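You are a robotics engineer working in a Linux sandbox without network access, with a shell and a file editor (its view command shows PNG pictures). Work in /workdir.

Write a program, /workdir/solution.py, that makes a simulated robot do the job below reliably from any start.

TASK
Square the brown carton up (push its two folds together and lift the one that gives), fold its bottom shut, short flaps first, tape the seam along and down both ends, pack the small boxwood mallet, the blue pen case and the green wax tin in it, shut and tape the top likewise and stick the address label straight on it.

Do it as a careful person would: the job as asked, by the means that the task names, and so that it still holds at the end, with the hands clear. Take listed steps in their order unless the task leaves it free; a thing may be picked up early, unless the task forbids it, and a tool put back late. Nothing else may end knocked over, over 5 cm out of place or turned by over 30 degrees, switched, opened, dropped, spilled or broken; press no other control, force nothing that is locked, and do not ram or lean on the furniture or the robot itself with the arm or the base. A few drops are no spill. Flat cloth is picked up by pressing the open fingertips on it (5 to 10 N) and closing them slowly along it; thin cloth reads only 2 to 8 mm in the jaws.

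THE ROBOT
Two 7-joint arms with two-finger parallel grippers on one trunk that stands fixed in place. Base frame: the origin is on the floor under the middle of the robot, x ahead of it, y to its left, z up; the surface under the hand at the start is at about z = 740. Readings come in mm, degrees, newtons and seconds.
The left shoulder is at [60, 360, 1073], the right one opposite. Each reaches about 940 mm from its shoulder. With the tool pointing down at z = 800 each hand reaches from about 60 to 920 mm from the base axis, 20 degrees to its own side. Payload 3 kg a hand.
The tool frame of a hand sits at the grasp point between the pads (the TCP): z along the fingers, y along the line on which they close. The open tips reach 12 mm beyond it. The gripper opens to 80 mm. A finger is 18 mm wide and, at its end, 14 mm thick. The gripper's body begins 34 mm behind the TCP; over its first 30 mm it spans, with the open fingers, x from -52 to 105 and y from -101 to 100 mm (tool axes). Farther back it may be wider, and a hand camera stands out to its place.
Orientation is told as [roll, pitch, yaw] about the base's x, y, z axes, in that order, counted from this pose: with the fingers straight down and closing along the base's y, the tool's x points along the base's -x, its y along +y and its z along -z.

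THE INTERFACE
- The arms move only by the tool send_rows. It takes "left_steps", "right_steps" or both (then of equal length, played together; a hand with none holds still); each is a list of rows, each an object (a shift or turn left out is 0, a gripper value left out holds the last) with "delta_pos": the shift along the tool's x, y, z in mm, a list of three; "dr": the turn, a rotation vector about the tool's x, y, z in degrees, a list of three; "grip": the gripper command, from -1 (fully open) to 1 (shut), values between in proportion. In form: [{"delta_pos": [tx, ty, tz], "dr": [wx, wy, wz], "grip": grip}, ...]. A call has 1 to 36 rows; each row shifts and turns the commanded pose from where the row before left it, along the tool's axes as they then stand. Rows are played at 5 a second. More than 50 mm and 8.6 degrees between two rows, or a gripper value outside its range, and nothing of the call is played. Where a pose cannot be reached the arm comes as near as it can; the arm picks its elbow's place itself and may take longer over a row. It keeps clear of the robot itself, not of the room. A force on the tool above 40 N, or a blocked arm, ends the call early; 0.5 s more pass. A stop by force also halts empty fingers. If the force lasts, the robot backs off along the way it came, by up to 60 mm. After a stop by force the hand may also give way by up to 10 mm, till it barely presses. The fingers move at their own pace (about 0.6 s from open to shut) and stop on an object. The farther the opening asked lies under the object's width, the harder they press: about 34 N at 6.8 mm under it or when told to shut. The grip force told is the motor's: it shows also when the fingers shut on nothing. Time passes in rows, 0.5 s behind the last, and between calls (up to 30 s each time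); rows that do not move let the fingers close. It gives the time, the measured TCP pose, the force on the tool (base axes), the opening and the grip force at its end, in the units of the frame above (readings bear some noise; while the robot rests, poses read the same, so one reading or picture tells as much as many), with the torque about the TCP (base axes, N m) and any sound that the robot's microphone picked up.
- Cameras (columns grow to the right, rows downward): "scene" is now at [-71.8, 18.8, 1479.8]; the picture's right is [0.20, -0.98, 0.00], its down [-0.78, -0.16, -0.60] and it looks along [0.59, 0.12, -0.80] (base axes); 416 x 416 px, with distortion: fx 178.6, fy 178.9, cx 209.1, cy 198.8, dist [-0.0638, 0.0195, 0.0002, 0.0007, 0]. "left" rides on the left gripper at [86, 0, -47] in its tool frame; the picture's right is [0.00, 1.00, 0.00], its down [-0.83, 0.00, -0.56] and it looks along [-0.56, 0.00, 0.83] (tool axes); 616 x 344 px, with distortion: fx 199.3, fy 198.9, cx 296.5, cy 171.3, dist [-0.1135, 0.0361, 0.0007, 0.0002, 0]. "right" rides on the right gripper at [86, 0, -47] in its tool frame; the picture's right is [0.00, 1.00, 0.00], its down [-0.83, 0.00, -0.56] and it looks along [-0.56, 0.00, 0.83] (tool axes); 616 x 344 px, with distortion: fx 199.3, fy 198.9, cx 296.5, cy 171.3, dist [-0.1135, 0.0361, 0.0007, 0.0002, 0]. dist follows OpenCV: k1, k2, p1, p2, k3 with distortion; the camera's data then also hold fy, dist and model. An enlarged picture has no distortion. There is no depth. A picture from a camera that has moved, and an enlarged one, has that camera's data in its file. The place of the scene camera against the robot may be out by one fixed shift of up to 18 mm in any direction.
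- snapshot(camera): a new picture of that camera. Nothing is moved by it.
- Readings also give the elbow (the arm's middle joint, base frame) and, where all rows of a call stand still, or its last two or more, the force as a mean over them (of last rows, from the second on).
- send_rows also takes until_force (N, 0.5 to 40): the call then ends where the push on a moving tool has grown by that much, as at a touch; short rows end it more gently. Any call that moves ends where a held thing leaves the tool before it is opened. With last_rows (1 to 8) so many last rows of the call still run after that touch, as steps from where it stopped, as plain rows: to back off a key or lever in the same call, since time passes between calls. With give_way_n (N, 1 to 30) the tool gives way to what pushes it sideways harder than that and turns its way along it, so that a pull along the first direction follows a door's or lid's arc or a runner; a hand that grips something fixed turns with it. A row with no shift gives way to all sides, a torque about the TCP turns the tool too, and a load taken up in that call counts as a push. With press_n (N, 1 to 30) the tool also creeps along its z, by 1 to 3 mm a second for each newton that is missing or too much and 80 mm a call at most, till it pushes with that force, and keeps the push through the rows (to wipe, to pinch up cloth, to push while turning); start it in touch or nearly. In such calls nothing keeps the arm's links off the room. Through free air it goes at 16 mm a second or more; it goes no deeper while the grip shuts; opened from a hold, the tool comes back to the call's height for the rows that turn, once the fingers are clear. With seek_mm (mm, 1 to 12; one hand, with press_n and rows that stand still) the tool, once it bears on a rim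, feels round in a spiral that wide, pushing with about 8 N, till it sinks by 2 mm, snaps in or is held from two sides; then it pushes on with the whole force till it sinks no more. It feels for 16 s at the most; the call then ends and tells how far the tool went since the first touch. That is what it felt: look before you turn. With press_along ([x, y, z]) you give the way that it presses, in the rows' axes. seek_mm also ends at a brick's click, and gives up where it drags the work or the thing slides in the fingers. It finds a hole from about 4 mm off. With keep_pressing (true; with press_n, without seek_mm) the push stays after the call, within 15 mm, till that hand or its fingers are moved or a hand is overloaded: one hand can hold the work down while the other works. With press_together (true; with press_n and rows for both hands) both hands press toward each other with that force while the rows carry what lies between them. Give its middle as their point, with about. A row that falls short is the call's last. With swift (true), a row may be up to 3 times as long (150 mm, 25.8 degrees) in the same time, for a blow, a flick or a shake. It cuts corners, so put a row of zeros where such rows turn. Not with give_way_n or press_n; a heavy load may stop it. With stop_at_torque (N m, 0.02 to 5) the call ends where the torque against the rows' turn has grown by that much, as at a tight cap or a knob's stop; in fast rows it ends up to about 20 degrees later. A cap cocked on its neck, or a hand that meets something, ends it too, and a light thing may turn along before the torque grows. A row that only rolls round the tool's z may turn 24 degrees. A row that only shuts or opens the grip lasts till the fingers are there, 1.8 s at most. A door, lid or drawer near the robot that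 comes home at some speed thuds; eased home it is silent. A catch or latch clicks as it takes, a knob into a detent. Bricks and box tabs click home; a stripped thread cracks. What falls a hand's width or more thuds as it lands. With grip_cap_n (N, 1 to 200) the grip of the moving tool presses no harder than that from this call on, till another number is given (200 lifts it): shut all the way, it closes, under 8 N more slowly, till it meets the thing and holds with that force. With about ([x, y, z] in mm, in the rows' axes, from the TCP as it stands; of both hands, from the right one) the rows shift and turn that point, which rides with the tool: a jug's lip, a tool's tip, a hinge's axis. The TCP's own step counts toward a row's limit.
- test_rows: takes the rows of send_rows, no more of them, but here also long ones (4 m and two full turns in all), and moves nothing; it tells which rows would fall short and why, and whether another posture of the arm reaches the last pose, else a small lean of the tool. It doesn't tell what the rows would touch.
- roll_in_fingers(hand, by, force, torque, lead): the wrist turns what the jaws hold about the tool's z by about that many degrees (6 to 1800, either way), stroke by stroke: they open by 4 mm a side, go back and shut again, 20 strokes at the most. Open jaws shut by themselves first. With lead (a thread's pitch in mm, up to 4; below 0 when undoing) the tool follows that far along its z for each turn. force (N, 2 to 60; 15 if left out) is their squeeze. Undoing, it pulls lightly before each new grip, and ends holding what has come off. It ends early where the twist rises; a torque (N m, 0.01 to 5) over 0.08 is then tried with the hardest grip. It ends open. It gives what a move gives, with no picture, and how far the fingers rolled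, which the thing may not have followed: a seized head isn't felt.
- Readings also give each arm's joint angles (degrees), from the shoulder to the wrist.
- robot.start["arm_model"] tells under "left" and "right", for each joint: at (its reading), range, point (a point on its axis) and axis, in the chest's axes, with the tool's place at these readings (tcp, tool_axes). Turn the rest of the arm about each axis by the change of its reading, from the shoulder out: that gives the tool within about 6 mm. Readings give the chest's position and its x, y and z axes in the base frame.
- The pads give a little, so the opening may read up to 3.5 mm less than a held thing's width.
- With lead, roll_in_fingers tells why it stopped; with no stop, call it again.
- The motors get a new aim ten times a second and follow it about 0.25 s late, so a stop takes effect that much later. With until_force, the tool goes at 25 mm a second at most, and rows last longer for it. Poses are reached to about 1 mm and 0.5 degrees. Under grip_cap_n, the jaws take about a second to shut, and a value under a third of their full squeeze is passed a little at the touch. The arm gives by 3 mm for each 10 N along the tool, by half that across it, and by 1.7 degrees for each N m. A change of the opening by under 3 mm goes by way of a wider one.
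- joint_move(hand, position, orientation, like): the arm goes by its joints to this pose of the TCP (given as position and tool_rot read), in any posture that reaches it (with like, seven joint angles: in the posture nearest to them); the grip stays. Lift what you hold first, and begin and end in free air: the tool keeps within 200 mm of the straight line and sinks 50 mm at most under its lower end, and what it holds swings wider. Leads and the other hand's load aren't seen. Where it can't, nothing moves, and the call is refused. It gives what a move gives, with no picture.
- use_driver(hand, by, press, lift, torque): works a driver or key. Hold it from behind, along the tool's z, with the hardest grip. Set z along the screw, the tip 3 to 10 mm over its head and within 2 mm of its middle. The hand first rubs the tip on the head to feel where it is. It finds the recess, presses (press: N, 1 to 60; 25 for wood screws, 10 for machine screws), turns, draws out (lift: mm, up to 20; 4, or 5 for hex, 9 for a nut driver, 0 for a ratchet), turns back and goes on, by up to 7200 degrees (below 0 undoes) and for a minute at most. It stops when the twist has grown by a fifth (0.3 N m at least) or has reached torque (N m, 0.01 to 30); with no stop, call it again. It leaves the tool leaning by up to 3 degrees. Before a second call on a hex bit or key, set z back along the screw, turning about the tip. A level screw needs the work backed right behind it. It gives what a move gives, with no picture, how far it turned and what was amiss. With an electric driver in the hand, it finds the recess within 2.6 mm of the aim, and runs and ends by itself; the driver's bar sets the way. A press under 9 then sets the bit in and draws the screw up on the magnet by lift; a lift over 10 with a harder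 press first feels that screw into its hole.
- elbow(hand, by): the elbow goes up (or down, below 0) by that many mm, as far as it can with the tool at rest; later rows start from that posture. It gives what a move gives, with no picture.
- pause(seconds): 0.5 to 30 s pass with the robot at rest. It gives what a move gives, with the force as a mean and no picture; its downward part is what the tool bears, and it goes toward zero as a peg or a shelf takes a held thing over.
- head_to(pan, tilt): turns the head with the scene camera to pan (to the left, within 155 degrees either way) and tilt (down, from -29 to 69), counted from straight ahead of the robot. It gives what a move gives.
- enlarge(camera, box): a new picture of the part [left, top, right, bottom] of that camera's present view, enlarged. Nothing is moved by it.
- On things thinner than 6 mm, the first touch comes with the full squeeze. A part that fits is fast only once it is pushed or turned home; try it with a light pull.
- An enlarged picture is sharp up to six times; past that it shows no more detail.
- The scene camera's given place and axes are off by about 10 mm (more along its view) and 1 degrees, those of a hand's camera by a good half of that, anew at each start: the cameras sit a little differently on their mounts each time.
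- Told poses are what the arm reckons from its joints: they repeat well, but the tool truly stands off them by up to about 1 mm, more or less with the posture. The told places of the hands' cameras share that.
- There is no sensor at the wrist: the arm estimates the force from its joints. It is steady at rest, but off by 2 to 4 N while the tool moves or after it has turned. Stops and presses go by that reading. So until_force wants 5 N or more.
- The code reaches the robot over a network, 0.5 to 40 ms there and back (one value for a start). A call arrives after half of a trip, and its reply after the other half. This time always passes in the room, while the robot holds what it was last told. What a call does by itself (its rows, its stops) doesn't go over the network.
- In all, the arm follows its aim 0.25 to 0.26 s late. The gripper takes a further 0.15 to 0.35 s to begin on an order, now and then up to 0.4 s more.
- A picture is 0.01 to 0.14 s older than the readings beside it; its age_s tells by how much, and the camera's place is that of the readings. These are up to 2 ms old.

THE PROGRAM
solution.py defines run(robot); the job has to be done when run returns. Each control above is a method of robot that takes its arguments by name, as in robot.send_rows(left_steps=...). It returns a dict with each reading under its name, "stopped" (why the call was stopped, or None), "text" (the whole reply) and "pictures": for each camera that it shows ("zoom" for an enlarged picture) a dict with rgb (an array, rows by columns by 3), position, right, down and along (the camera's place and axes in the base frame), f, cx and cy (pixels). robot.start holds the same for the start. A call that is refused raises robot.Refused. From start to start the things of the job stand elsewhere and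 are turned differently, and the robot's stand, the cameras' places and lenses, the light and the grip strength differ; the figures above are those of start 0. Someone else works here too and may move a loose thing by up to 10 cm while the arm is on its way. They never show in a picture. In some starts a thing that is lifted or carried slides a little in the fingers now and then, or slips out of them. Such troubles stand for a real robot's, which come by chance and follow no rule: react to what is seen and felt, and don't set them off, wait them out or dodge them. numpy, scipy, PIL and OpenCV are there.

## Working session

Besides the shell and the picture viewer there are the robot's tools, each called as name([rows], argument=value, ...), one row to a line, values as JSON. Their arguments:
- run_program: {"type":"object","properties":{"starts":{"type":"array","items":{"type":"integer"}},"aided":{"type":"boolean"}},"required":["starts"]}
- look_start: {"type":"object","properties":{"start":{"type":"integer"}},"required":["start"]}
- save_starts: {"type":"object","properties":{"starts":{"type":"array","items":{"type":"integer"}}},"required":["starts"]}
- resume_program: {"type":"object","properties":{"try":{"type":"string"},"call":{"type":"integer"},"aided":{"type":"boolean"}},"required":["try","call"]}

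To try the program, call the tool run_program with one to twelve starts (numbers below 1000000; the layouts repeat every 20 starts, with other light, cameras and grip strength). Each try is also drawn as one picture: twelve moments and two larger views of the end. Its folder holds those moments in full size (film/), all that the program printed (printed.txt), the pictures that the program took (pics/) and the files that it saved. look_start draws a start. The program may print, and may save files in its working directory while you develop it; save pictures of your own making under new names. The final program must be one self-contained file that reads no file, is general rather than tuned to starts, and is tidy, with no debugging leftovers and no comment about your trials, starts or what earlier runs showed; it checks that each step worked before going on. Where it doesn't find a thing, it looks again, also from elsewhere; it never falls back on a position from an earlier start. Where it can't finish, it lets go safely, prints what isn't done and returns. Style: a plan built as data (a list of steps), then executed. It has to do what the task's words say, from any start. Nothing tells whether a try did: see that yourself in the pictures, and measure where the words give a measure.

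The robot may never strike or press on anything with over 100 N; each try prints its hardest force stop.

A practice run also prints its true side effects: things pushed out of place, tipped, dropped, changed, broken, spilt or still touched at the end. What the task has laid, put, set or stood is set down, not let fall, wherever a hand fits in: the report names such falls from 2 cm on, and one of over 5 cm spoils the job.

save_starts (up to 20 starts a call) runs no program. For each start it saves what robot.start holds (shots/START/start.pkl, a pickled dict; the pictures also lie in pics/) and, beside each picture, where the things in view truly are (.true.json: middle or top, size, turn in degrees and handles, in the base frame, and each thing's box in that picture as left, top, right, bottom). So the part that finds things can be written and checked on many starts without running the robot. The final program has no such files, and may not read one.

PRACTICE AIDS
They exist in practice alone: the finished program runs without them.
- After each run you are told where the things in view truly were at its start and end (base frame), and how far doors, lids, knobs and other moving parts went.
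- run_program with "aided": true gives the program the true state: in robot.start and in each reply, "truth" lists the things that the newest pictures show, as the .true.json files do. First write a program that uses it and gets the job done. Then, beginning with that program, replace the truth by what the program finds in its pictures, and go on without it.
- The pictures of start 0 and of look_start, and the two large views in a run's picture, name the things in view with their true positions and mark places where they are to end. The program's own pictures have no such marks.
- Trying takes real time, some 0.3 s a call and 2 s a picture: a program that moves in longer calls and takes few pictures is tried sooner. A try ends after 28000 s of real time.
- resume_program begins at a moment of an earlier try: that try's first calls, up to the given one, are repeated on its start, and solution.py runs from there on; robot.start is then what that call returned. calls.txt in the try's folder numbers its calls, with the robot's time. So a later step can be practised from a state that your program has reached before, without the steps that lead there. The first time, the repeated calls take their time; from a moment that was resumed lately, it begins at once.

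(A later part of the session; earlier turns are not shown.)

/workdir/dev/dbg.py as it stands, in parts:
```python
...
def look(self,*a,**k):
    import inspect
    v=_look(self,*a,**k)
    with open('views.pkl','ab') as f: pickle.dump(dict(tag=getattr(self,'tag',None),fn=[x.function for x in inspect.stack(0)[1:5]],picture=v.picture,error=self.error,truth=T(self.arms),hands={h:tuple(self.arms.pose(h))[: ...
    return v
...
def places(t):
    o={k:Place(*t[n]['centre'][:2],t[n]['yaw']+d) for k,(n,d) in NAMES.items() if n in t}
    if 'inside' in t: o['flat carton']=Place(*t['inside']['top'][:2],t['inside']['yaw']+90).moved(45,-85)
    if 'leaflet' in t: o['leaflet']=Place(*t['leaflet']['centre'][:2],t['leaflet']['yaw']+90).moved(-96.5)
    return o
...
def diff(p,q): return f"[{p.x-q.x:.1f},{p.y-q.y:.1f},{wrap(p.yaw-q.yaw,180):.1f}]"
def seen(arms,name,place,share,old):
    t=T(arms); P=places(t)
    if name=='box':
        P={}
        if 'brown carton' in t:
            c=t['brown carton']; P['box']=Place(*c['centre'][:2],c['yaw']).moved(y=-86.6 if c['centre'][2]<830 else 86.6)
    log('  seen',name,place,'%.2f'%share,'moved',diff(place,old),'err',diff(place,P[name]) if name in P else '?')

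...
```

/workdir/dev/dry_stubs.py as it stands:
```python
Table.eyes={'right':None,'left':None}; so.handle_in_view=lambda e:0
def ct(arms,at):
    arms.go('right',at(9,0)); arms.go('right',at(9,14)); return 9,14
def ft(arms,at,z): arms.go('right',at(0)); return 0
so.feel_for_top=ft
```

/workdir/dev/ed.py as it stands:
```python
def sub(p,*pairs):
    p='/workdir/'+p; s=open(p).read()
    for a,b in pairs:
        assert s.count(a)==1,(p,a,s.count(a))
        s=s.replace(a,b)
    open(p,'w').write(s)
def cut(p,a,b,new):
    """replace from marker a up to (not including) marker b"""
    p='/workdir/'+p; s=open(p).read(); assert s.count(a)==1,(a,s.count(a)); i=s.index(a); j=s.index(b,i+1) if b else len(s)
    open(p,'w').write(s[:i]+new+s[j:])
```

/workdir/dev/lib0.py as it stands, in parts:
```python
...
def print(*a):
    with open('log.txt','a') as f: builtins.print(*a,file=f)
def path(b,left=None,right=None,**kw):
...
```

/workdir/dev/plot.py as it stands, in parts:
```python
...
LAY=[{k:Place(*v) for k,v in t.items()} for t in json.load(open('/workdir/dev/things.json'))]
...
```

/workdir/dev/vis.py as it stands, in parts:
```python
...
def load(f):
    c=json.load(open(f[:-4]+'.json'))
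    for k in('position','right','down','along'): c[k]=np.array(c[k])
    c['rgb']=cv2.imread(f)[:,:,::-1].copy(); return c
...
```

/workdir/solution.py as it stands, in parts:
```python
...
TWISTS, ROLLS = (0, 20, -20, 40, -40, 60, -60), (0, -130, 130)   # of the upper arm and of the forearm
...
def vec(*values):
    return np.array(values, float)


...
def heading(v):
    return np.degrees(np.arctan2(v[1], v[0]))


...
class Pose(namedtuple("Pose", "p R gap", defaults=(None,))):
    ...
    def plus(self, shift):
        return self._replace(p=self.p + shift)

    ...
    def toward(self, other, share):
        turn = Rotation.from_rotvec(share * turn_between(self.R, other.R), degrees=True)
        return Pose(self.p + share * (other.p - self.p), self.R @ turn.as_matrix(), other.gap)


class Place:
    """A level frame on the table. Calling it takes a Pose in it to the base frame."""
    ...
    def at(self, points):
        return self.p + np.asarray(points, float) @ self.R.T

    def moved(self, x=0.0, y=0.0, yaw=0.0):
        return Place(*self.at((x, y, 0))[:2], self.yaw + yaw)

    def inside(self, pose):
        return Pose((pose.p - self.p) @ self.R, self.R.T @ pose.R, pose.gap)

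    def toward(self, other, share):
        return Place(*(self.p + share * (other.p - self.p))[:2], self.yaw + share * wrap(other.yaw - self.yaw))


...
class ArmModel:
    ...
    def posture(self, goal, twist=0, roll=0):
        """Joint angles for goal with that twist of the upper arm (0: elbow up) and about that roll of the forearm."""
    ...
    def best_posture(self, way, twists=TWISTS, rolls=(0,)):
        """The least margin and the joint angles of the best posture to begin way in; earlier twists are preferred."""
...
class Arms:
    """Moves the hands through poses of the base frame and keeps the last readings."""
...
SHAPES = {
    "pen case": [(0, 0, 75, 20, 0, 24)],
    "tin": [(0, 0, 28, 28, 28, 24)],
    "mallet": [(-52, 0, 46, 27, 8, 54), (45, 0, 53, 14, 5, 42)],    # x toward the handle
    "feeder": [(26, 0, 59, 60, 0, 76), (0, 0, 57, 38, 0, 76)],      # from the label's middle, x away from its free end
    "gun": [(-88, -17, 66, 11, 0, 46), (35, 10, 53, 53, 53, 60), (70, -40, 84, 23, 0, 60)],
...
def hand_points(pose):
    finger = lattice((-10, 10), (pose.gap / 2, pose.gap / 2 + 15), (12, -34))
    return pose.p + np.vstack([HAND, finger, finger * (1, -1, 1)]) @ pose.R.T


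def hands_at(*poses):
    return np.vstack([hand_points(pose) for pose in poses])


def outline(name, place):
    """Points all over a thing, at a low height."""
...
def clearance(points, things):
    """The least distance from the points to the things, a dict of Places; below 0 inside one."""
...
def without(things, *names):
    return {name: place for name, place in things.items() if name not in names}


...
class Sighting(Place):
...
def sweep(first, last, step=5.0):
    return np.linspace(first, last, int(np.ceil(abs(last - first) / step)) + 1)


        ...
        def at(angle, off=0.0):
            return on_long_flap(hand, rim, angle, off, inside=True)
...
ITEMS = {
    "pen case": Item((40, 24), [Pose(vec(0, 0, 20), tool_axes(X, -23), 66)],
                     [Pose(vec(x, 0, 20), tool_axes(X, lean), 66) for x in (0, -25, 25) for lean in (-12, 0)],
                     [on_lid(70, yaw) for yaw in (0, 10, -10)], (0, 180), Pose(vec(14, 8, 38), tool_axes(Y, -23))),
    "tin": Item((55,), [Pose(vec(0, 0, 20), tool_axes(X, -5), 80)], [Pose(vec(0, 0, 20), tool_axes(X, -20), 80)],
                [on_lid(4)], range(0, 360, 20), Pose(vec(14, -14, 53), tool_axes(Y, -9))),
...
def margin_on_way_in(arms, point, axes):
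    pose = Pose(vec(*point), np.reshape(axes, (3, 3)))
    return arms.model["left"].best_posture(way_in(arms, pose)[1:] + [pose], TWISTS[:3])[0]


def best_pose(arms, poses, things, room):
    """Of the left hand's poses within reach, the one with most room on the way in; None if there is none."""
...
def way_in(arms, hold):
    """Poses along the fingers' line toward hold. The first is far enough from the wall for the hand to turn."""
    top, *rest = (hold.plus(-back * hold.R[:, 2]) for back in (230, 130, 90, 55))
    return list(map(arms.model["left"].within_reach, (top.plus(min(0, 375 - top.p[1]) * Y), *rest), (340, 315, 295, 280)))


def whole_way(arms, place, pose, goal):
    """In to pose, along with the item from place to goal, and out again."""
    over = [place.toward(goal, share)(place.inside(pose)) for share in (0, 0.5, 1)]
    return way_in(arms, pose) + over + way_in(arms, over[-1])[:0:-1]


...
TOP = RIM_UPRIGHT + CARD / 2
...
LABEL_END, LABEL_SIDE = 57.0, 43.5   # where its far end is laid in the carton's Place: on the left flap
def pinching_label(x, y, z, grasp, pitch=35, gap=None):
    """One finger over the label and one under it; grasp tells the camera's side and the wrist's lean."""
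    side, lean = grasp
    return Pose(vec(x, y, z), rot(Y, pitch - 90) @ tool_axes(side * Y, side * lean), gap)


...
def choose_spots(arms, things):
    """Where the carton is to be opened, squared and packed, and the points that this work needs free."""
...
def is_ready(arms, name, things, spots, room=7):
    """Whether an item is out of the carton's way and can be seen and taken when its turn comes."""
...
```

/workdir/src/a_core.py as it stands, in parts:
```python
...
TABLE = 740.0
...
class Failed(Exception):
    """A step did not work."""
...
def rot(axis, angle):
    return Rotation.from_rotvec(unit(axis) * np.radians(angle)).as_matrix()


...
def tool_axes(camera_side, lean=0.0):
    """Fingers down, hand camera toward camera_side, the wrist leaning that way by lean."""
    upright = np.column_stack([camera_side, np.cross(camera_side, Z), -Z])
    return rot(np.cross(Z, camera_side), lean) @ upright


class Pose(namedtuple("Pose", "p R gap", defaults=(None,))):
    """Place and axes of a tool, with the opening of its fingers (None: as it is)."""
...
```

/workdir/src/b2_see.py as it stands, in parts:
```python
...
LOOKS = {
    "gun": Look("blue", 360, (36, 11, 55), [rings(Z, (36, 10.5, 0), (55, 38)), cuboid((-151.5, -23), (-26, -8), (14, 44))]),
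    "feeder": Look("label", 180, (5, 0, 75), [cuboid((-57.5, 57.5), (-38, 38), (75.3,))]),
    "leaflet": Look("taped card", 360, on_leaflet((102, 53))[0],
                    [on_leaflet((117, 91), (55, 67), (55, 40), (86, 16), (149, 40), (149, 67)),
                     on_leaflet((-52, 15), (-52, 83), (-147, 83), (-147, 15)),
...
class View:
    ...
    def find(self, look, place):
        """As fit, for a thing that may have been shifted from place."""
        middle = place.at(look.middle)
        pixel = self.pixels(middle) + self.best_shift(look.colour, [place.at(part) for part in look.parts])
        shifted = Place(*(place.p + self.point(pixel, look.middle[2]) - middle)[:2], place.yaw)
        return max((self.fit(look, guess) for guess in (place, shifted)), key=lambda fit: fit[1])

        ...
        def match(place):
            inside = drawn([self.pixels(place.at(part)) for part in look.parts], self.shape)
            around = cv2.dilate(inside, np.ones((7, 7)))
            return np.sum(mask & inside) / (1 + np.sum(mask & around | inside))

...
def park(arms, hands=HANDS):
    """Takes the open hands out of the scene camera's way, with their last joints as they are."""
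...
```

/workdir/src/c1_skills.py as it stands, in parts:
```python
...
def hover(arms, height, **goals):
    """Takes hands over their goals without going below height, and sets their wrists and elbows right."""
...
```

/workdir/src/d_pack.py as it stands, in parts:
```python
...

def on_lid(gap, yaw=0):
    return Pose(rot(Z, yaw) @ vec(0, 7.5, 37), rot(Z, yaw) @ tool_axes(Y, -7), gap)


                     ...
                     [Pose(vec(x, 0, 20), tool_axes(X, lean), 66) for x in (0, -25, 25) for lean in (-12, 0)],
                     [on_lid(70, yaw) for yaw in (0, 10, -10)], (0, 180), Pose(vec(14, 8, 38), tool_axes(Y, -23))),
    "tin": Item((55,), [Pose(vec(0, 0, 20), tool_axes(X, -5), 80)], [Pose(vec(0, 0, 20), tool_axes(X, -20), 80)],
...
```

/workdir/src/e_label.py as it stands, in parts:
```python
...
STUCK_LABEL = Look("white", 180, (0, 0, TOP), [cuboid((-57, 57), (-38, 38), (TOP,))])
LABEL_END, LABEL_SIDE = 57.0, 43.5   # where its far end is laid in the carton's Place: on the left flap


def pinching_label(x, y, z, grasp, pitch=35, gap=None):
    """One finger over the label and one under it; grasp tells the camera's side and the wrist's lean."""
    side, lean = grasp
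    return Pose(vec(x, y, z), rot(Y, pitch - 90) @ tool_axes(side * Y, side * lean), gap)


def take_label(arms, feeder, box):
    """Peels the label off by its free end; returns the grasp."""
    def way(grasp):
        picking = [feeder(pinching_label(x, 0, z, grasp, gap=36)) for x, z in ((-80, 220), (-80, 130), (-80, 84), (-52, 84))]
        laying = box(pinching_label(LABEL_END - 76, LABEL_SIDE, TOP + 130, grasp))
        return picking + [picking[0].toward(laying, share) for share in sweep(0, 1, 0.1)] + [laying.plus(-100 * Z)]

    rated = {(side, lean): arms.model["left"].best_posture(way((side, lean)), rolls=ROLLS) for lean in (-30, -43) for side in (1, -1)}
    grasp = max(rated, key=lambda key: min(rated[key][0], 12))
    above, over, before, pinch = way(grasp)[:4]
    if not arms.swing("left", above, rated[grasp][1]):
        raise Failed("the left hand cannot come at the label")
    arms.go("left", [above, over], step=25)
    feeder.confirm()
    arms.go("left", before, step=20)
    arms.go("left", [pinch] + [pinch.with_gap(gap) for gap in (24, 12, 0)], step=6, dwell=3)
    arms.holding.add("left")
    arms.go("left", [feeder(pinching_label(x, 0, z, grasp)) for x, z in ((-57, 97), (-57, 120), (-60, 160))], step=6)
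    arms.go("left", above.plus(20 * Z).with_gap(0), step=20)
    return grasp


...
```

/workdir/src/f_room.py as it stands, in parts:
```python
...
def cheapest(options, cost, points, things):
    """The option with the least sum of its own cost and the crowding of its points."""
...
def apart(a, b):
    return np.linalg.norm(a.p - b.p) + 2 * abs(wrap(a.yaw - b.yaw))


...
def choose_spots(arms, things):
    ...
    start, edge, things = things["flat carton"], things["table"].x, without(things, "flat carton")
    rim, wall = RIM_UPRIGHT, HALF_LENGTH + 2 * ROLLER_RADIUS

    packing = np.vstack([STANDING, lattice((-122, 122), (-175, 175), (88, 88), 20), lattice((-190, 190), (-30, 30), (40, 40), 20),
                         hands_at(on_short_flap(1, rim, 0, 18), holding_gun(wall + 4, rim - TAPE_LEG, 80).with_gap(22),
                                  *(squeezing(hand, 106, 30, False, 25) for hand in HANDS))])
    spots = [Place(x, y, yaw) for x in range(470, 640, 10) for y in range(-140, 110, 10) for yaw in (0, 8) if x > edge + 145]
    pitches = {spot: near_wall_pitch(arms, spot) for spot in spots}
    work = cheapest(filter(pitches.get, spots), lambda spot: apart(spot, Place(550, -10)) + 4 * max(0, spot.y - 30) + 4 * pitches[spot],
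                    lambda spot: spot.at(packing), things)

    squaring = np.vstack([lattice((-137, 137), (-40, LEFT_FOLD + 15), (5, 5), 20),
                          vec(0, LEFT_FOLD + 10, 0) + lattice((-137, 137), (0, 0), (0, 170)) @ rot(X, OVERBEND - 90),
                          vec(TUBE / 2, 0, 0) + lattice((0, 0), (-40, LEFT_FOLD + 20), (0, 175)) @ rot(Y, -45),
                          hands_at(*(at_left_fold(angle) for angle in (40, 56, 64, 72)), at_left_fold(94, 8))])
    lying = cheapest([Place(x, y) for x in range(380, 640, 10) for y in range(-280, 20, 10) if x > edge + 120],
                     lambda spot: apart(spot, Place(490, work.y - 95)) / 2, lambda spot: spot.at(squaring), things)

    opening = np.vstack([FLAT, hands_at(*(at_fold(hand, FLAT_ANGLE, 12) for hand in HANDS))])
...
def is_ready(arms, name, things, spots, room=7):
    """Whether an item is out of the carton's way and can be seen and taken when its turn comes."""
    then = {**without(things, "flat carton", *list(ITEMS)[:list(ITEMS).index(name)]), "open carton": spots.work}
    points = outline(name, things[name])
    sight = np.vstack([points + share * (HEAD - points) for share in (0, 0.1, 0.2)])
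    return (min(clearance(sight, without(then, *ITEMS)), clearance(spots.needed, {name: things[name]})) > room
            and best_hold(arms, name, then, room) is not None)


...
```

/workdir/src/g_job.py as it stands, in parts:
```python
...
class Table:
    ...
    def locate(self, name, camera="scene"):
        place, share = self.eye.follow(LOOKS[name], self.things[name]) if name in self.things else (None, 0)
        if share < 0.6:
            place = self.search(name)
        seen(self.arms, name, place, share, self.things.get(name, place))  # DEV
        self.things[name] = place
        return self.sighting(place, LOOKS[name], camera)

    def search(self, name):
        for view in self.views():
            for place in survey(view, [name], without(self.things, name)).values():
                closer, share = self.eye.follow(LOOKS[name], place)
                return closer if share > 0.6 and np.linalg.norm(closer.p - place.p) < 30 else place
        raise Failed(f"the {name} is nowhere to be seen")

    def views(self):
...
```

```bash
cd /workdir; cat src/b2_see.py
```

```text
# ---------------------------------------------------------------- seeing

def cuboid(xs, ys, zs):
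    return np.array([(x, y, z) for x in xs for y in ys for z in zs], float)


def rings(axis, centre, *sections):
    """Circles round an axis; a section is (way along the axis, radius)."""
    spokes = np.array([rot(axis, angle) @ Y for angle in range(0, 360, 12)])
    return np.vstack([vec(*centre) + way * axis + radius * spokes for way, radius in sections])


def on_leaflet(*points):
    return np.array([(up * sin(LEAFLET_LEAN), y, up * cos(LEAFLET_LEAN)) for y, up in points])


# Hues are log(red / green) and log(blue / green), less those of the table.
HUES = {"card": (0.18, -0.24), "tape": (0.35, -0.62), "yellow": (0.17, -0.82), "green": (-0.39, -0.29),
        "navy": (-0.29, 0.49), "blue": (-0.40, 0.43)}

# How a thing looks: its colour, the turn after which it looks alike, the point that shows
# in the middle of its patch of colour, and its convex parts.
Look = namedtuple("Look", "colour period middle parts")
LOOKS = {
    "gun": Look("blue", 360, (36, 11, 55), [rings(Z, (36, 10.5, 0), (55, 38)), cuboid((-151.5, -23), (-26, -8), (14, 44))]),
    "feeder": Look("label", 180, (5, 0, 75), [cuboid((-57.5, 57.5), (-38, 38), (75.3,))]),
    "leaflet": Look("taped card", 360, on_leaflet((102, 53))[0],
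                    [on_leaflet((117, 91), (55, 67), (55, 40), (86, 16), (149, 40), (149, 67)),
                     on_leaflet((-52, 15), (-52, 83), (-147, 83), (-147, 15)),
                     on_leaflet((178, 249), (126, 230), (126, 193), (178, 213))]),
    "pen case": Look("navy", 180, (0, 0, 12), [cuboid((-74.5, 74.5), (-19.5, 19.5), (0, 24))]),
    "tin": Look("green", 1, (0, 0, 12), [rings(Z, (0, 0, 0), (0, 26.5), (24, 27.5))]),
    "mallet": Look("yellow", 360, (-20, 0, 25),
                   [rings(X, (0, 0, 26.5), (-97, 22), (-90, 26.8), (-19, 24.8), (-8.5, 20)),
                    rings(X, (0, 0, 23.5), (-10, 11), (80, 13)), rings(X, (0, 0, 22), (78, 13), (89, 14.7), (95.5, 11))]),
    "flat carton": Look("card", 180, (0, 0, 7),
                        [np.vstack([cuboid((-137, 141), (-203.5,), (8,)), cuboid((-137, 133), (203,), (0, 7))])]),
}

# With its side plate up, the gun shows little more of its blue than the handle.
OVERTURNED_GUN = Look("blue", 360, (-87, 17, 34), [np.minimum(rings(Z, (36, -10.5, 0), (54, 38)), (100, -23, 54)),
                                                   cuboid((-151.5, -28), (8, 26), (14, 44))])

# The dark parts of an open hand, in its tool frame: both pads and the camera.
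HAND_MARKS = [cuboid((-9.5, 9.5), (40, 49), (-4.6, 9.9)), cuboid((-9.5, 9.5), (-49, -40), (-4.6, 9.9)),
              vec(92.3, 0, -65.5) + cuboid(*[(-12, 12)] * 3) @ rot(Y, 34)]


def drawn(parts, shape):
    """The pixels that convex parts cover."""
    canvas = np.zeros(shape, np.uint8)
    for part in parts:
        cv2.fillConvexPoly(canvas, cv2.convexHull(np.round(16 * part).astype(np.int32)), 1, shift=4)
    return canvas


def sample(image, pixels):
    return ndimage.map_coordinates(image, np.moveaxis(pixels, -1, 0)[::-1], order=1, mode="nearest", output=float)


def outline_of(parts, shape):
    """Points along the outline of convex parts, as weights of the parts' corners, and the normals there."""
    corners, weights, normals, first = np.vstack(parts), [], [], 0
    for part in parts:
        hull = first + cv2.convexHull(part.astype(np.float32), returnPoints=False).ravel()
        first += len(part)
        for a, b in zip(hull, np.roll(hull, -1)):
            side = corners[b] - corners[a]
            count = 1 + int(np.linalg.norm(side) / 4)
            weights.append(np.zeros((count, len(corners))))
            weights[-1][:, b] = (np.arange(count) + 0.5) / count
            weights[-1][:, a] = 1 - weights[-1][:, b]
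            normals += [unit((side[1], -side[0]))] * count
    weights, normals = np.vstack(weights), np.array(normals)
    outer = sample(drawn(parts, shape), weights @ corners + 2.5 * normals) < 0.5
    return weights[outer], normals[outer]


class View:
    """A picture with its camera's data; error is the camera's turn and shift against what is told."""

    def __init__(self, picture, error, table_colour=(1, 1, 1), ignored=()):
        self.picture, self.shape = picture, picture["rgb"].shape[:2]
        self.with_error(error)
        self.f, self.centre = vec(picture["f"], picture.get("fy", picture["f"])), vec(picture["cx"], picture["cy"]) - 0.5
        self.rgb = cv2.GaussianBlur(picture["rgb"].astype(np.float32), (0, 0), 0.7) + 4
        logs = np.log(self.rgb / table_colour)
        self.light, self.hue = logs[..., 1], logs[..., ::2] - logs[..., 1:2]
        self.ignored = drawn([self.pixels(part) for part in ignored], self.shape)

    def with_error(self, error):
        self.position = vec(*self.picture["position"]) + error[3:]
        self.axes = Rotation.from_rotvec(error[:3], degrees=True).apply([self.picture[k] for k in ("right", "down", "along")])
        return self

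    def stretch(self, flat):
        (k1, k2), r2 = self.picture.get("dist", (0, 0))[:2], np.minimum(np.sum(flat ** 2, axis=-1, keepdims=True), 3.5)
        return 1 + k1 * r2 + k2 * r2 ** 2

    def pixels(self, points):
        local = (points - self.position) @ self.axes.T
        flat = local[..., :2] / np.maximum(local[..., 2:], 10)
        return self.centre + self.f * flat * self.stretch(flat)

    def point(self, pixel, height):
        flat = seen = (pixel - self.centre) / self.f
        for _ in range(4):
            flat = seen / self.stretch(flat)
        ray = np.r_[flat, 1] @ self.axes
        return self.position + ray * (TABLE + height - self.position[2]) / ray[2]

    def mask(self, colour):
        """How much each pixel has that colour, from 0 to 1."""
        if colour in HUES:
            off = np.linalg.norm(self.hue - HUES[colour], axis=-1) / np.linalg.norm(HUES[colour])
            return np.clip(1.5 - (4 if colour in ("tape", "yellow") else 2) * off, 0, 1)
        if colour == "taped card":
            along, across = np.moveaxis(self.hue @ rot(Z, heading(HUES["card"]) - 3)[:2, :2], -1, 0)
            return np.clip((along - 1.5 * np.abs(across)) / 0.14 - 0.5, 0, 1)
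        grey = np.clip(3 - 8 * np.linalg.norm(self.hue, axis=-1), 0, 1)
        dark = np.clip(0.5 - (self.light + 0.6) / 0.4, 0, 1)
        if colour == "label":
            solid = np.uint8(ndimage.grey_opening(grey * dark, 2) > 0.5)
            hulls = map(cv2.convexHull, cv2.findContours(solid, cv2.RETR_EXTERNAL, cv2.CHAIN_APPROX_SIMPLE)[0])
            return (1 - dark) * drawn([hull for hull in hulls if np.ptp(hull, axis=0).max() < 0.25 * self.f[0]], self.shape)
        return grey * (dark if colour == "dark" else 1 - dark)

    def edges(self, mask, points, normals, reach):
        """How far along its normal from each point the mask ends in a sharp edge; nan where it does not."""
        steps = np.arange(-reach, reach + 0.1, 0.25)

        def fall(image, way):
            inner, outer = (sample(image, points[:, None] + (steps[:, None] + w) * normals[:, None]) for w in (-way, way))
            return inner - outer

        ends = (fall(mask, 3) + fall(mask, 4.5)) / 2
        sharp = np.linalg.norm([fall(self.rgb[..., k], 0.8) for k in range(3)], axis=0)
        rating = sharp * np.clip(4 * ends - 1.2, 0, 1) * (1 - 0.3 * np.abs(steps) / max(reach, 8))
        return np.where(rating.max(axis=1) > 6, steps[rating.argmax(axis=1)], np.nan)

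    def fit_outline(self, colour, model, values, reaches=(16, 10, 6, 4, 4)):
        """Changes values till the outline of the parts model(values) lies on the edges of that colour.

        Returns them and the share of the outline that does.
        """
        values, mask = vec(*values), self.mask(colour)
        for reach in reaches:
            weights, normals = outline_of([self.pixels(part) for part in model(values)], self.shape)
            points, *moved = (weights @ self.pixels(np.vstack(model(values + change))) for change in (0, *np.eye(len(values))))
            ways = self.edges(mask, points, normals, reach)
            counted = sample(self.ignored, points + np.nan_to_num(ways)[:, None] * normals) < 0.5
            seen = np.isfinite(ways) & counted
            if seen.sum() < 10:
                return values, 0.0
            slopes = np.sum((moved - points) * normals, axis=-1).T
            fit = optimize.least_squares(lambda change: np.r_[slopes[seen] @ change - ways[seen], 0.2 * change],
                                         np.zeros(len(values)), loss="cauchy", f_scale=reach / 3)
            values = values + fit.x
        return values, np.sum(np.abs(fit.fun[:seen.sum()]) < 3) / np.mean([len(counted), counted.sum()])

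    def fit(self, look, guess):
        """The Place near guess where a thing of that look stands, and the share of its outline that is seen."""
        (x, y, yaw), share = self.fit_outline(look.colour, lambda v: [Place(*v).at(part) for part in look.parts],
                                              (guess.x, guess.y, guess.yaw))
        return Place(x, y, wrap(yaw, look.period)), share

    def best_shift(self, colour, parts):
        """The shift in pixels that lays the parts best on a patch of that colour."""
        inside = drawn([self.pixels(part) for part in parts], self.shape)
        match = signal.correlate(self.mask(colour), 2.0 * inside - cv2.dilate(inside, np.ones((11, 11))), "same")
        return np.unravel_index(match.argmax(), match.shape)[::-1] - vec(*self.shape[::-1]) // 2

    def find(self, look, place):
        """As fit, for a thing that may have been shifted from place."""
        middle = place.at(look.middle)
        pixel = self.pixels(middle) + self.best_shift(look.colour, [place.at(part) for part in look.parts])
        shifted = Place(*(place.p + self.point(pixel, look.middle[2]) - middle)[:2], place.yaw)
        return max((self.fit(look, guess) for guess in (place, shifted)), key=lambda fit: fit[1])

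    def candidates(self, look):
        """Places where a thing of that look may stand, the likeliest first."""
        mask = cv2.morphologyEx(np.uint8(self.mask(look.colour) > 0.5), cv2.MORPH_OPEN, np.ones((3, 3)))
        _, patches, sizes, middles = cv2.connectedComponentsWithStats(cv2.morphologyEx(mask, cv2.MORPH_CLOSE, np.ones((5, 5))))

        def match(place):
            inside = drawn([self.pixels(place.at(part)) for part in look.parts], self.shape)
            around = cv2.dilate(inside, np.ones((7, 7)))
            return np.sum(mask & inside) / (1 + np.sum(mask & around | inside))

        places = []
        for patch in 1 + np.argsort(-sizes[1:, cv2.CC_STAT_AREA])[:12]:
            x, y, _ = self.point(middles[patch], look.middle[2])
            if 150 < x < 1100 and abs(y) < 700:
                places.append(max((Place(x, y, yaw).moved(-look.middle[0], -look.middle[1]) for yaw in range(-180, 180, 10)), key=match))
        return sorted((place for place in places if match(place) > 0.35), key=match, reverse=True)


def colour_of_table(picture, xs, ys):
    view = View(picture, np.zeros(6))
    pixels = view.pixels(lattice(xs, ys, (TABLE, TABLE)))
    colours = np.array([sample(view.rgb[..., k], pixels) for k in range(3)]).T
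    return np.median(colours[colours[:, 2] > np.percentile(colours[:, 2], 35)], axis=0)


class HandEye:
    """A hand's camera. Made with the open hand high over the table: the pads show how it sits on its mount."""

    def __init__(self, arms, hand):
        self.arms, self.hand = arms, hand
        picture, pose = arms.picture(hand), arms.pose(hand)
        self.table_colour = colour_of_table(picture, (420, 650), (SIDE[hand] * 250, SIDE[hand] * 500))
        shift, share = View(picture, np.zeros(6), self.table_colour).fit_outline(
            "dark", lambda shift: [pose.p + (pad - shift) @ pose.R.T for pad in HAND_MARKS[:2]], np.zeros(3), (20, 16, 10, 6, 4))
        self.shift = shift * (share > 0.4)

    def look(self, points=None):
        return View(self.arms.picture(self.hand), np.r_[0, 0, 0, self.arms.pose(self.hand).R @ self.shift], self.table_colour)


class Eye:
    """Takes enlarged views with the scene camera and finds things in them."""

    def __init__(self, arms):
        self.arms, self.error, self.wide = arms, np.zeros(6), arms.picture("scene")
        self.table_colour = colour_of_table(self.wide, (420, 820), (-480, 480))
        self.ignored = []

    def look(self, points, margin=40):
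        """A view of the points with about margin round them."""
        view = View(self.wide, self.error)
        pixels, size = view.pixels(np.vstack([points + margin * way for way in (X, -X, Y, -Y)])), vec(*view.shape[::-1])
        sides = np.round(size * np.clip(np.max(np.ptp(pixels, axis=0) / size), 1 / 7, 1))
        corner = np.round(np.clip((pixels.min(axis=0) + pixels.max(axis=0) - sides) / 2, 0, size - sides))
        reply = self.arms.call("enlarge", camera="scene", box=np.r_[corner, corner + sides].astype(int).tolist())
        return View(reply["pictures"]["zoom"], self.error, self.table_colour, self.ignored)

    def overview(self):
        return self.look(cuboid((200, 950), (-520, 570), (TABLE,)), 0)

    def follow(self, look, place):
        """Looks closely where a thing is thought to be; returns its Place and the share of its outline seen."""
        for _ in range(3):
            last, (place, share) = place, self.look(place.at(np.vstack(look.parts))).find(look, place)
            if np.linalg.norm(place.p - last.p) < 25:
                break
        return place, share

    def spot_hand(self, hand):
        """A view of the open hand, its TCP and the pixel where that shows; None if the hand is not made out."""
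        pose = self.arms.pose(hand)
        view = self.look(pose.p, 100)

        def marks(shift):
            return [pose.p + part @ pose.R.T + shift @ view.axes[:2] for part in HAND_MARKS]

        found = view.best_shift("dark", marks(np.zeros(2)))
        shift, share = view.fit_outline("dark", marks, found * (view.axes[2] @ (pose.p - view.position)) / view.f)
        return (view, pose.p, view.pixels(pose.p + shift @ view.axes[:2])) if share > 0.5 else None

    def adjust(self, spots):
        """Finds the camera's error from spots of the hands. Returns how many of them agree with it."""
        def misses(error):
            return np.array([(view.with_error(error).pixels(point) - pixel) * 800 / view.f for view, point, pixel in spots])

        self.error = optimize.least_squares(lambda error: np.r_[misses(error).ravel(), error / (3, 3, 3, 40, 40, 40)],
                                            self.error, loss="soft_l1", f_scale=0.7).x
        return np.sum(np.linalg.norm(misses(self.error), axis=1) < 1.5)


class Sighting(Place):
    """Where a thing was seen. Just before it is touched, confirm looks whether it is still there."""

    def __init__(self, place, look, eye):
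        super().__init__(place.x, place.y, place.yaw)
        self.look, self.eye = look, eye

    def confirm(self):
        if self.eye:
            place, share = self.eye.look(self.at(np.vstack(self.look.parts))).find(self.look, self)
            log('  confirm', self.look.colour, diff(place, self), '%.2f' % share)  # DEV
            if share > 0.3 and np.linalg.norm(place.p - self.p) > 14:
                raise Failed("it is no longer where it was seen")


def table_corner(view):
    """The table's near left corner, from the steepest rises of light across its two edges."""
    def edge(ways, across, spread):
        light = np.exp(2 * sample(view.light, view.pixels(ways[:, None, None] * across + spread + TABLE * Z)))
        return ways[np.argmax(ndimage.gaussian_filter1d(np.percentile(light, 75, axis=1), 2, order=1))]

    front = edge(np.arange(150, 520, 3), X, np.outer(np.arange(-450, 450, 10), Y))
    return Place(front, edge(np.arange(720, 440, -3), Y, np.outer(front + np.arange(250, 550, 10), X)))


def survey(view, names, known):
    """The Places of those of the named things that the view shows apart from the known things."""
    found = {}
    for name in names:
        look = LOOKS[name]
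        fits = [(place, share) for place, share in (view.fit(look, guess) for guess in view.candidates(look)[:4])
                if share > 0.6 and clearance(place.at([look.middle]), {**known, **found}) > 10]
        if fits:
            found[name] = max(fits, key=lambda fit: fit[1])[0]
    return found


def park(arms, hands=HANDS):
    """Takes the open hands out of the scene camera's way, with their last joints as they are."""
    def parked(hand):
        model, home = arms.model[hand], Pose(vec(420, SIDE[hand] * 350, TABLE + 380), tool_axes(-X), 80)
        return home._replace(R=model.forward(np.r_[model.posture(home)[:6], arms.joints(hand)[6]])[0].R)

    hover(arms, 295, **{hand: parked(hand) for hand in hands})


def calibrate(arms, eye):
    """Shows the scene camera both hands at several places and takes its error from that."""
    spots = []
    for places in (((450, 230, 280), (400, -150, 280)), ((420, 330, 130), (360, -330, 130)),
                   ((420, 130, 130), (400, -150, 130)), ((640, 200, 130), (520, -420, 130))):
        arms.move(*(Pose(vec(x, y, TABLE + z), tool_axes(unit((-x, -y, 0)), -15), 80) for x, y, z in places), dwell=2)
        spots += filter(None, map(eye.spot_hand, HANDS))
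        agreeing = eye.adjust(spots) if spots else 0
    if agreeing < 4:
        raise Failed("the scene camera does not make out the hands")
```

```bash
cd /workdir; python3 - <<'E'
import re,glob,numpy as np,collections
D=collections.defaultdict(list)
for f in glob.glob('runs/0[78]*/log.txt'):
    for l in open(f):
        m=re.match(r'  seen (.*) \(.*\) ([\d.]+) moved .* err \[(.*)\]',l)
        if m: e=list(map(float,m[3].split(','))); D[m[1]].append((float(m[2]),np.hypot(*e[:2]),f[5:-8]))
for k,v in D.items():
    s=np.array([x[0] for x in v]); e=np.array([x[1] for x in v])
    print(k,len(v),'share pct',np.percentile(s,[0,2,10,50]).round(2),'err',np.percentile(e,[50,90,98]).round(1),[(a,round(b),c) for a,b,c in v if b>7][:14])
E
sed 's/ [a-z][a-z]:-\?[0-9]*//g' runs/083_start21/log.txt | sed -n '589,610p' | cut -c1-210
```

```text
gun 89 share pct [0.   0.   0.96 0.97] err [1.2 2.8 3.4] []
feeder 36 share pct [0.89 0.89 0.92 0.96] err [1.6 3.6 4.2] []
pen case 135 share pct [0.58 0.59 1.   1.  ] err [ 1.   2.9 54.6] [(0.59, 55, '083_start21'), (0.58, 55, '083_start21'), (0.58, 54, '083_start21'), (0.59, 54, '083_start21'), (0.59, 55, '083_start21'), (0.81, 15, '083_start21')]
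tin 103 share pct [0.81 0.91 0.96 1.  ] err [1.1 2.4 2.9] []
mallet 110 share pct [0.85 0.86 0.86 0.87] err [0.8 1.8 2.4] []
flat carton 73 share pct [0.74 0.8  0.87 0.93] err [1.3 1.9 2.5] []
box 466 share pct [0.71 0.74 0.78 0.87] err [1.3 6.2 8.5] [(0.88, 7, '083_start20'), (0.86, 9, '083_start25'), (0.87, 9, '083_start25'), (0.8, 11, '083_start25'), (0.8, 10, '083_start25'), (0.89, 9, '078_start19'), (0.88, 9, '078_start19'), (0.82, 9, '078_start19'), (0.81, 9, '078_start19'), (0.81, 8, '078_start12'), (0.77, 8, '078_start12'), (0.79, 7, '083_start27'), (0.77, 7, '083_start27'), (0.78, 8, '083_start31')]
leaflet 2 share pct [0.89 0.89 0.89 0.9 ] err [1.7 1.9 2. ] []
== stick the label on
  states 0.33 0.24 0.32 0.80 0.90 (90, 90) 0.00
  seen box (569,-4,-1) 0.90 moved [-0.1,-0.0,-0.0] err [-0.3,0.4,-0.2]
  label [0.3,18.3,-0.2] 0.23
  seen feeder (825,131,10) 0.95 moved [0.0,0.0,-0.0] err [-1.4,-0.7,-0.4]
580 swing t1074 l[746,118,960] F[0,-5,4] g80 q[31,36,-1,94,-74,60,12] 
581 take_label t1076 l[746,118,908] F[0,-2,5] g36 stopped in row 5 (left hand): the force on the tool passed its limit at 40 N (the readings are from after the stop); the commanded pose is now the measured one
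FAIL stick the label on Failed('stopped in row 5 (left hand): the force on the tool passed its limit at 40 N (the readings are from after the stop); the commanded pose is now the measured one') ['label:1877', '
582 let_go t1078 l[746,118,908] F[2,-4,6] g56 r[421,-350,1119] F[1,3,1] g80 
583 let_go t1080 l[730,102,944] F[2,-2,3] g56 r[420,-350,1169] F[2,3,1] g80 
584 hover t1082 l[730,102,1035] F[0,-3,4] g56 
585 hover t1084 l[496,286,1098] F[-1,-6,3] g80 r[419,-350,1132] F[2,2,2] g80 
586 swing t1086 l[498,289,1098] F[0,-6,3] g80 q[-6,-20,19,136,-10,63,12] 
587 hover t1087 l[419,349,1120] F[0,-7,3] g80 r[419,-350,1120] F[2,2,2] g80 
  states 0.33 0.23 0.32 0.80 0.88 (90, 90) 0.00
  seen box (569,-4,-1) 0.88 moved [0.1,-0.0,-0.0] err [-0.3,0.3,-0.2]
  label [0.3,18.4,0.0] 0.22
  seen feeder (825,131,10) 0.95 moved [-0.0,0.0,-0.0] err [-1.5,-0.7,-0.4]
591 swing t1091 l[746,118,960] F[2,-4,4] g80 q[30,36,0,93,-74,61,11] 
592 take_label t1093 l[749,117,904] F[1,-3,5] g36 C[569,81,792]y-1t90 stopped in row 5 (left hand): the force on the tool passed its limit at 46 N (the readings are from after the stop); the commanded pose is n
FAIL stick the label on Failed('stopped in row 5 (left hand): the force on the tool passed its limit at 46 N (the readings are from after the stop); the commanded pose is now the measured one') ['label:1877', '
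593 let_go t1094 l[750,117,905] F[0,-4,6] g56 r[419,-350,1120] F[2,2,1] g80 
```

```bash
cd /workdir; ls runs/083_start21/film | tail -5; python3 - <<'E'
import cv2,glob,numpy as np
f=sorted(glob.glob('/workdir/runs/083_start21/film/*'))[-3:]
ims=[cv2.imread(x) for x in f]; ims=[cv2.resize(i,(int(i.shape[1]*420/i.shape[0]),420)) for i in ims]; cv2.imwrite('/workdir/view/a.png',np.hstack(ims))
E
```

```text
07_556s.png
08_721s.png
09_847s.png
10_992s.png
11_1128s.png
```

View /workdir/view/a.png

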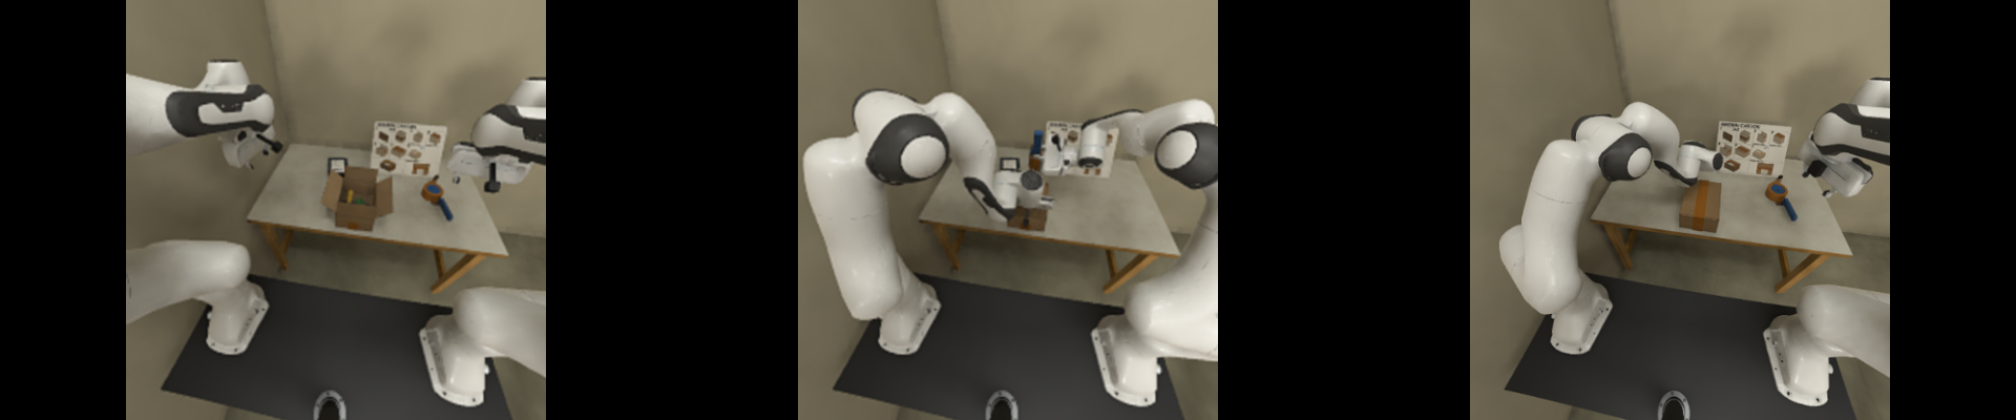

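```bash
cd /workdir; cat > /tmp/q2.py <<'E'
import sys,time,re; sys.path[:0]=['/workdir','/workdir/dev']
from plot import *
import solution as so, pickle
class R: start=pickle.load(open('/workdir/shots/0/start.pkl','rb'))
arms=Arms(R)
SHAPES['taped carton']=[(0,0,124,89,0,105)]
for l in open('/tmp/dry.txt'):
    i=int(l.split()[0]); box=Place(*eval(l.split()[3])); feeder=LAY[i]['feeder']
    def way(grasp):
        picking = [feeder(pinching_label(x, 0, z, grasp, gap=36)) for x, z in ((-80, 220), (-80, 130), (-80, 84), (-52, 84))]
        laying = box(pinching_label(LABEL_END - 76, LABEL_SIDE, TOP + 130, grasp))
        return picking + [picking[0].toward(laying, share) for share in sweep(0, 1, 0.1)] + [laying.plus(-100 * Z)]
    print(i,box,feeder,*[f"{round(arms.model['left'].best_posture(way((s,le)),rolls=ROLLS)[0])}/{round(clearance(hands_at(*way((s,le))[1:4]),{'taped carton':box}))}/{round(clearance(hands_at(*way((s,le))[1:4]),{k:LAY[i][k] for k in ('table','leaflet')}))}" for le in (-30,-43) for s in (1,-1)],flush=True)
E
timeout 550 python3 /tmp/q2.py
```

```text
0 (530,-20,0) (569,236,-0) 19/45/243 19/29/258 25/8/267 25/8/244
1 (570,-10,0) (829,132,10) 45/-44/161 40/-44/104 32/-40/138 32/-40/89
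2 (490,30,0) (549,286,-15) 10/81/246 10/48/259 10/43/266 10/41/242
3 (550,-40,0) (646,288,-17) 21/133/144 21/123/198 27/88/164 27/88/212
4 (570,-10,0) (775,292,-12) 29/96/149 29/90/201 44/52/170 44/52/216
5 (550,-10,0) (745,198,13) 50/-10/197 49/-14/165 52/-19/160 45/-19/160
6 (550,-10,8) (736,172,-17) 34/21/256 34/-25/234 49/2/258 49/-28/220
7 (500,20,8) (681,224,-11) 34/24/248 34/-17/196 38/2/223 38/-21/181
8 (470,50,0) (613,317,-30) -7/130/136 -7/86/190 14/83/151 14/72/204
9 (570,-10,0) (751,279,29) 53/8/265 49/8/240 48/1/211 46/1/211
10 (570,-10,0) (828,202,-27) 18/76/203 18/33/225 35/34/219 35/32/212
11 (470,50,0) (562,294,-17) 12/74/184 12/40/235 11/38/204 11/32/219
12 (550,0,0) (679,288,-22) 12/122/128 12/92/183 31/76/146 31/76/196
13 (530,-20,0) (569,234,1) 19/41/243 19/26/259 25/4/267 25/4/244
14 (570,-10,0) (771,237,1) 45/23/246 45/19/259 56/2/270 46/2/245
15 (500,50,0) (588,331,4) 18/40/201 18/40/247 22/18/226 22/18/250
16 (560,-40,8) (718,212,1) 46/30/267 46/8/268 52/2/257 49/2/257
17 (520,-20,8) (620,162,-23) 28/45/197 28/-10/179 28/18/184 28/-19/159
18 (540,10,0) (655,322,-4) 28/73/193 28/73/219 30/34/216 30/34/206
19 (570,-60,0) (694,108,0) 52/-16/123 50/-42/104 57/-29/115 47/-48/82
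```

```bash
cd /workdir; cat > /tmp/q.py <<'E'
import sys,time,collections; sys.path[:0]=['/workdir','/workdir/dev']
from plot import *
import solution as so, pickle
class R: start=pickle.load(open('/workdir/shots/0/start.pkl','rb'))
arms=Arms(R)
things=th=dict(LAY[0]); spots=sp=choose_spots(arms,th)
name='pen case'; item=ITEMS[name]; place=th[name]; others=without(th,name); room=9
for k,p in enumerate(item.touches):
  for turn in item.turns:
    pose=place.moved(yaw=turn)(p); pts=hands_at(*way_in(arms, pose)[1:], pose)
    print(k,turn,round(clearance(pts,others)),round(margin_on_way_in(arms, tuple(pose.p), tuple(pose.R.flat))),arms.model['left'].posture(pose).round())
pose=best_pose(arms, [place.moved(yaw=turn)(pose) for pose in item.touches for turn in item.turns], others, room - 11); print(heading(pose.R[:,0]))
moves = [(x, y, turn) for x in range(-260, 261, 20) for y in range(-260, 401, 20) for turn in range(-30, 31, 15)]
goals = [place.moved(*move) for move in sorted(moves, key=lambda move: np.linalg.norm(move * vec(1, 1.5, 3)))]
least = min(room - 12, clearance(outline(name, place), others) - 1); C=collections.defaultdict(list)
for goal in goals:
    points, way = outline(name, goal), [place.toward(goal, share) for share in sweep(0.2, 1, 0.2)]
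    T=[lambda:points[:, 0].min() > things["table"].x + 25 and clearance(points, others) > 15,
     lambda:all(clearance(np.vstack([outline(name, at), hand_points(at(place.inside(pose)))]), others) > least for at in way),
     lambda:is_ready(arms, name, {**things, name: goal}, spots, room),
     lambda:all(is_ready(arms, other, {**things, name: goal}, spots) for other in ('tin','mallet')),
     lambda:best_pose(arms, [goal(place.inside(pose))], others, room - 11),
     lambda:arms.model["left"].best_posture(whole_way(arms, place, pose, goal))[0] > 2,lambda:False]
    C[next(k for k,t in enumerate(T) if not t())].append(goal)
for k in sorted(C): print(k,len(C[k]),C[k][:6])
E
python3 /tmp/q.py; grep -h "shift" runs/0[5-8]*_start0/log.txt
```

```text
0 0 20 3 [   8.   20.    0.  152.  -35.    2. -135.]
0 180 0 20 [ 15.  18.   0. 149.   6.  20.  11.]
1 0 15 5 [   8.   20.    0.  151.  -40.    4. -121.]
1 180 -2 20 [ 15.  18.   0. 149.   9.  20.  18.]
2 0 20 2 [  10.   20.    0.  153.  -23.    1. -155.]
2 180 -2 20 [ 15.  18.   0. 148.   2.  20.   4.]
1.8230402792124858
0 3126 [(442,255,-88), (482,256,-88), (441,275,-88), (481,276,-88), (443,235,-88), (483,236,-88)]
1 1217 [(400,334,-103), (380,333,-88), (400,334,-118), (380,333,-103), (478,376,-58), (498,397,-73)]
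2 113 [(462,256,-88), (461,276,-88), (463,236,-88), (461,296,-88), (463,216,-88), (462,256,-103)]
4 122 [(460,316,-88), (459,336,-88), (440,315,-73), (459,336,-103), (440,335,-73), (479,336,-103)]
5 12 [(440,315,-88), (441,295,-73), (440,335,-88), (440,335,-103), (438,375,-88), (438,395,-88)]
  shift pen case drag (462,256,-88) (460,316,-88)
  shift pen case drag (462,256,-88) (460,316,-88)
  shift pen case drag (462,256,-88) (460,316,-88)
  shift tin carry (384,211,0) (384,231,0)
  shift pen case drag (462,256,-88) (459,316,-88)
```

```bash
cd /workdir; grep -l "review feeder" runs/*/log.txt | wc -l; python3 - <<'E'
import sys; sys.path.insert(0,'dev')
from ed import *
sub('src/d_pack.py',
('''def on_lid(gap, yaw=0):
    return Pose(rot(Z, yaw) @ vec(0, 7.5, 37), rot(Z, yaw) @ tool_axes(Y, -7), gap)
''','''def on_lid(gap, side=1):
    return Pose(vec(0, 7.5 * side, 37), tool_axes(Y, -7 * side), gap)
'''),
('[on_lid(70, yaw) for yaw in (0, 10, -10)]','[on_lid(70), on_lid(70, -1)]'))
sub('src/b1_room.py',('''    "open carton":''','''    "taped carton": [(0, 0, 124, 89, 0, 105)],
    "open carton":'''))
sub('src/e_label.py',
('''def take_label(arms, feeder, box):''','''def way_to_label(feeder, grasp):
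    return [feeder(pinching_label(x, 0, z, grasp, gap=36)) for x, z in ((-80, 220), (-80, 130), (-80, 84), (-52, 84))]


@cache
def hand_at_label(feeder, grasp):
    return hands_at(*way_to_label(feeder, grasp)[1:])


def room_at_label(feeder, grasp, box):
    return min(clearance(hand_at_label(feeder, grasp), {"taped carton": box}), 15)


def take_label(arms, feeder, box):'''),
('''        picking = [feeder(pinching_label(x, 0, z, grasp, gap=36)) for x, z in ((-80, 220), (-80, 130), (-80, 84), (-52, 84))]
''','''        picking = way_to_label(feeder, grasp)
'''),
('''{(side, lean): arms.model["left"].best_posture(way((side, lean)), rolls=ROLLS) for lean in (-30, -43) for side in (1, -1)}
    grasp = max(rated, key=lambda key: min(rated[key][0], 12))''','''{grasp: arms.model["left"].best_posture(way(grasp), rolls=ROLLS) for grasp in LABEL_GRASPS}
    grasp = max(rated, key=lambda key: min(rated[key][0], 12) + room_at_label(feeder, key, box))'''),
("above, over, before, pinch = way(grasp)[:4]","above, over, before, pinch = way_to_label(feeder, grasp)"),
('''on the left flap

''','''on the left flap
LABEL_GRASPS = (1, -30), (-1, -30), (1, -43), (-1, -43)   # the camera's side and the wrist's lean

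'''),
('''"""One finger over the label and one under it; grasp tells the camera's side and the wrist's lean."""''','''"""One finger over the label and one under it."""'''))
sub('src/f_room.py',
('''    work = cheapest(filter(pitches.get, spots), lambda spot: apart(spot, Place(550, -10)) + 4 * max(0, spot.y - 30) + 4 * pitches[spot],
                    lambda spot: spot.at(packing), things)
''','''    costs = {spot: apart(spot, Place(550, -10)) + 4 * max(0, spot.y - 30) + 4 * pitch
             + (15 - max(room_at_label(things["feeder"], grasp, spot) for grasp in LABEL_GRASPS[:2])) ** 2
             for spot, pitch in pitches.items() if pitch}
    work = cheapest(costs, costs.get, lambda spot: spot.at(packing), things)
'''))
sub('src/g_job.py',
('''        if share < 0.6:
            place = self.search(name)
        seen(''','''        if share < 0.6:
            place, share = self.search(name)
        if share < 0.83 and name in ITEMS:
            place, share = max((place, share), self.look_from_above(name, place), key=share_of)
        seen('''),
('''                return closer if share > 0.6 and np.linalg.norm(closer.p - place.p) < 30 else place
        raise Failed(f"the {name} is nowhere to be seen")
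''','''                return (closer, share) if share > 0.6 and np.linalg.norm(closer.p - place.p) < 30 else (place, 0.6)
        raise Failed(f"the {name} is nowhere to be seen")

    def look_from_above(self, name, place):
        """Fits a partly hidden item in a view of the left hand's camera."""
        over = Pose(vec(place.x, min(place.y, 375), TABLE + 300), tool_axes(-X), 80)
        hover(self.arms, 300, left=over)
        fit = self.eyes["left"].look().find(LOOKS[name], place)
        log('  above', name, fit[0], diff(fit[0], places(T(self.arms)).get(name, place)), '%.2f' % fit[1])  # DEV
        park(self.arms, ["left"])
        return fit
'''))
E
dev/mk; (timeout 1500 dev/dry 0 1 5 > /tmp/d1.txt 2>&1 &) ; timeout 500 dev/dry 19 17 9| cut -c1-600; cut -c1-600 /tmp/d1.txt
```

```text
2
multiprocessing.pool.RemoteTraceback: 
"""
Traceback (most recent call last):
  File "/workdir/dev/dry.py", line 78, in one
    try: step(job,*a)
         ~~~~^^^^^^^^
  File "/workdir/solution.py", line 1842, in tape
    tape_seam(self.arms, box, rim, gun, self.gun_home)
    ~~~~~~~~~^^^^^^^^^^^^^^^^^^^^^^^^^^^^^^^^^^^^^^^^^
  File "/workdir/solution.py", line 1011, in tape_seam
    run_tape(arms, box, rim)
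    ~~~~~~~~^^^^^^^^^^^^^^^^
  File "/workdir/solution.py", line 987, in run_tape
    firm = arms.torque("right")[1] + sin(flat) + 0.2 * cos(flat)   # 6 N on the roller
           ~~~~~~~~~~~^^^^^^^^^
  File "/workdir/solution.py", line 201, in torque
    return vec(*self.now[hand + "_wrist_torque"])
                ~~~~~~~~^^^^^^^^^^^^^^^^^^^^^^^^
KeyError: 'right_wrist_torque'
"""

The above exception was the direct cause of the following exception:

Traceback (most recent call last):
  File "/workdir/dev/dry.py", line 85, in <module>
    for l in Pool(2).imap(one,[int(a) for a in sys.argv[1:]] or range(20)): print(l,flush=True)
             ~~~~~~~~~~~~^^^^^^^^^^^^^^^^^^^^^^^^^^^^^^^^^^^^^^^^^^^^^^^^^
KeyError: 'right_wrist_torque'
```

```bash
cd /workdir; pkill -f dry.py; grep -n "wrist_force" dev/dry.py | cut -c1-260; grep -H "review feeder" runs/*/log.txt | head
```

```text
18:            r.update({h+'_position':p,h+'_tool_rot':Rot.from_matrix(R@FINGERS_DOWN).as_euler('xyz',degrees=True),h+'_wrist_force':[0,0,2*s.t],h+'_finger_gap':s.g[h],h+'_joint angles':q})
runs/078_start11/log.txt:  review feeder (507,-18,-89) [-55.1,-312.8,-71.3] 0.34
runs/083_start25/log.txt:  review feeder (737,218,8) [-3.8,20.3,-4.4] 0.62
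runs/083_start25/log.txt:  review feeder (736,219,9) [-4.1,21.3,-3.9] 0.62
```

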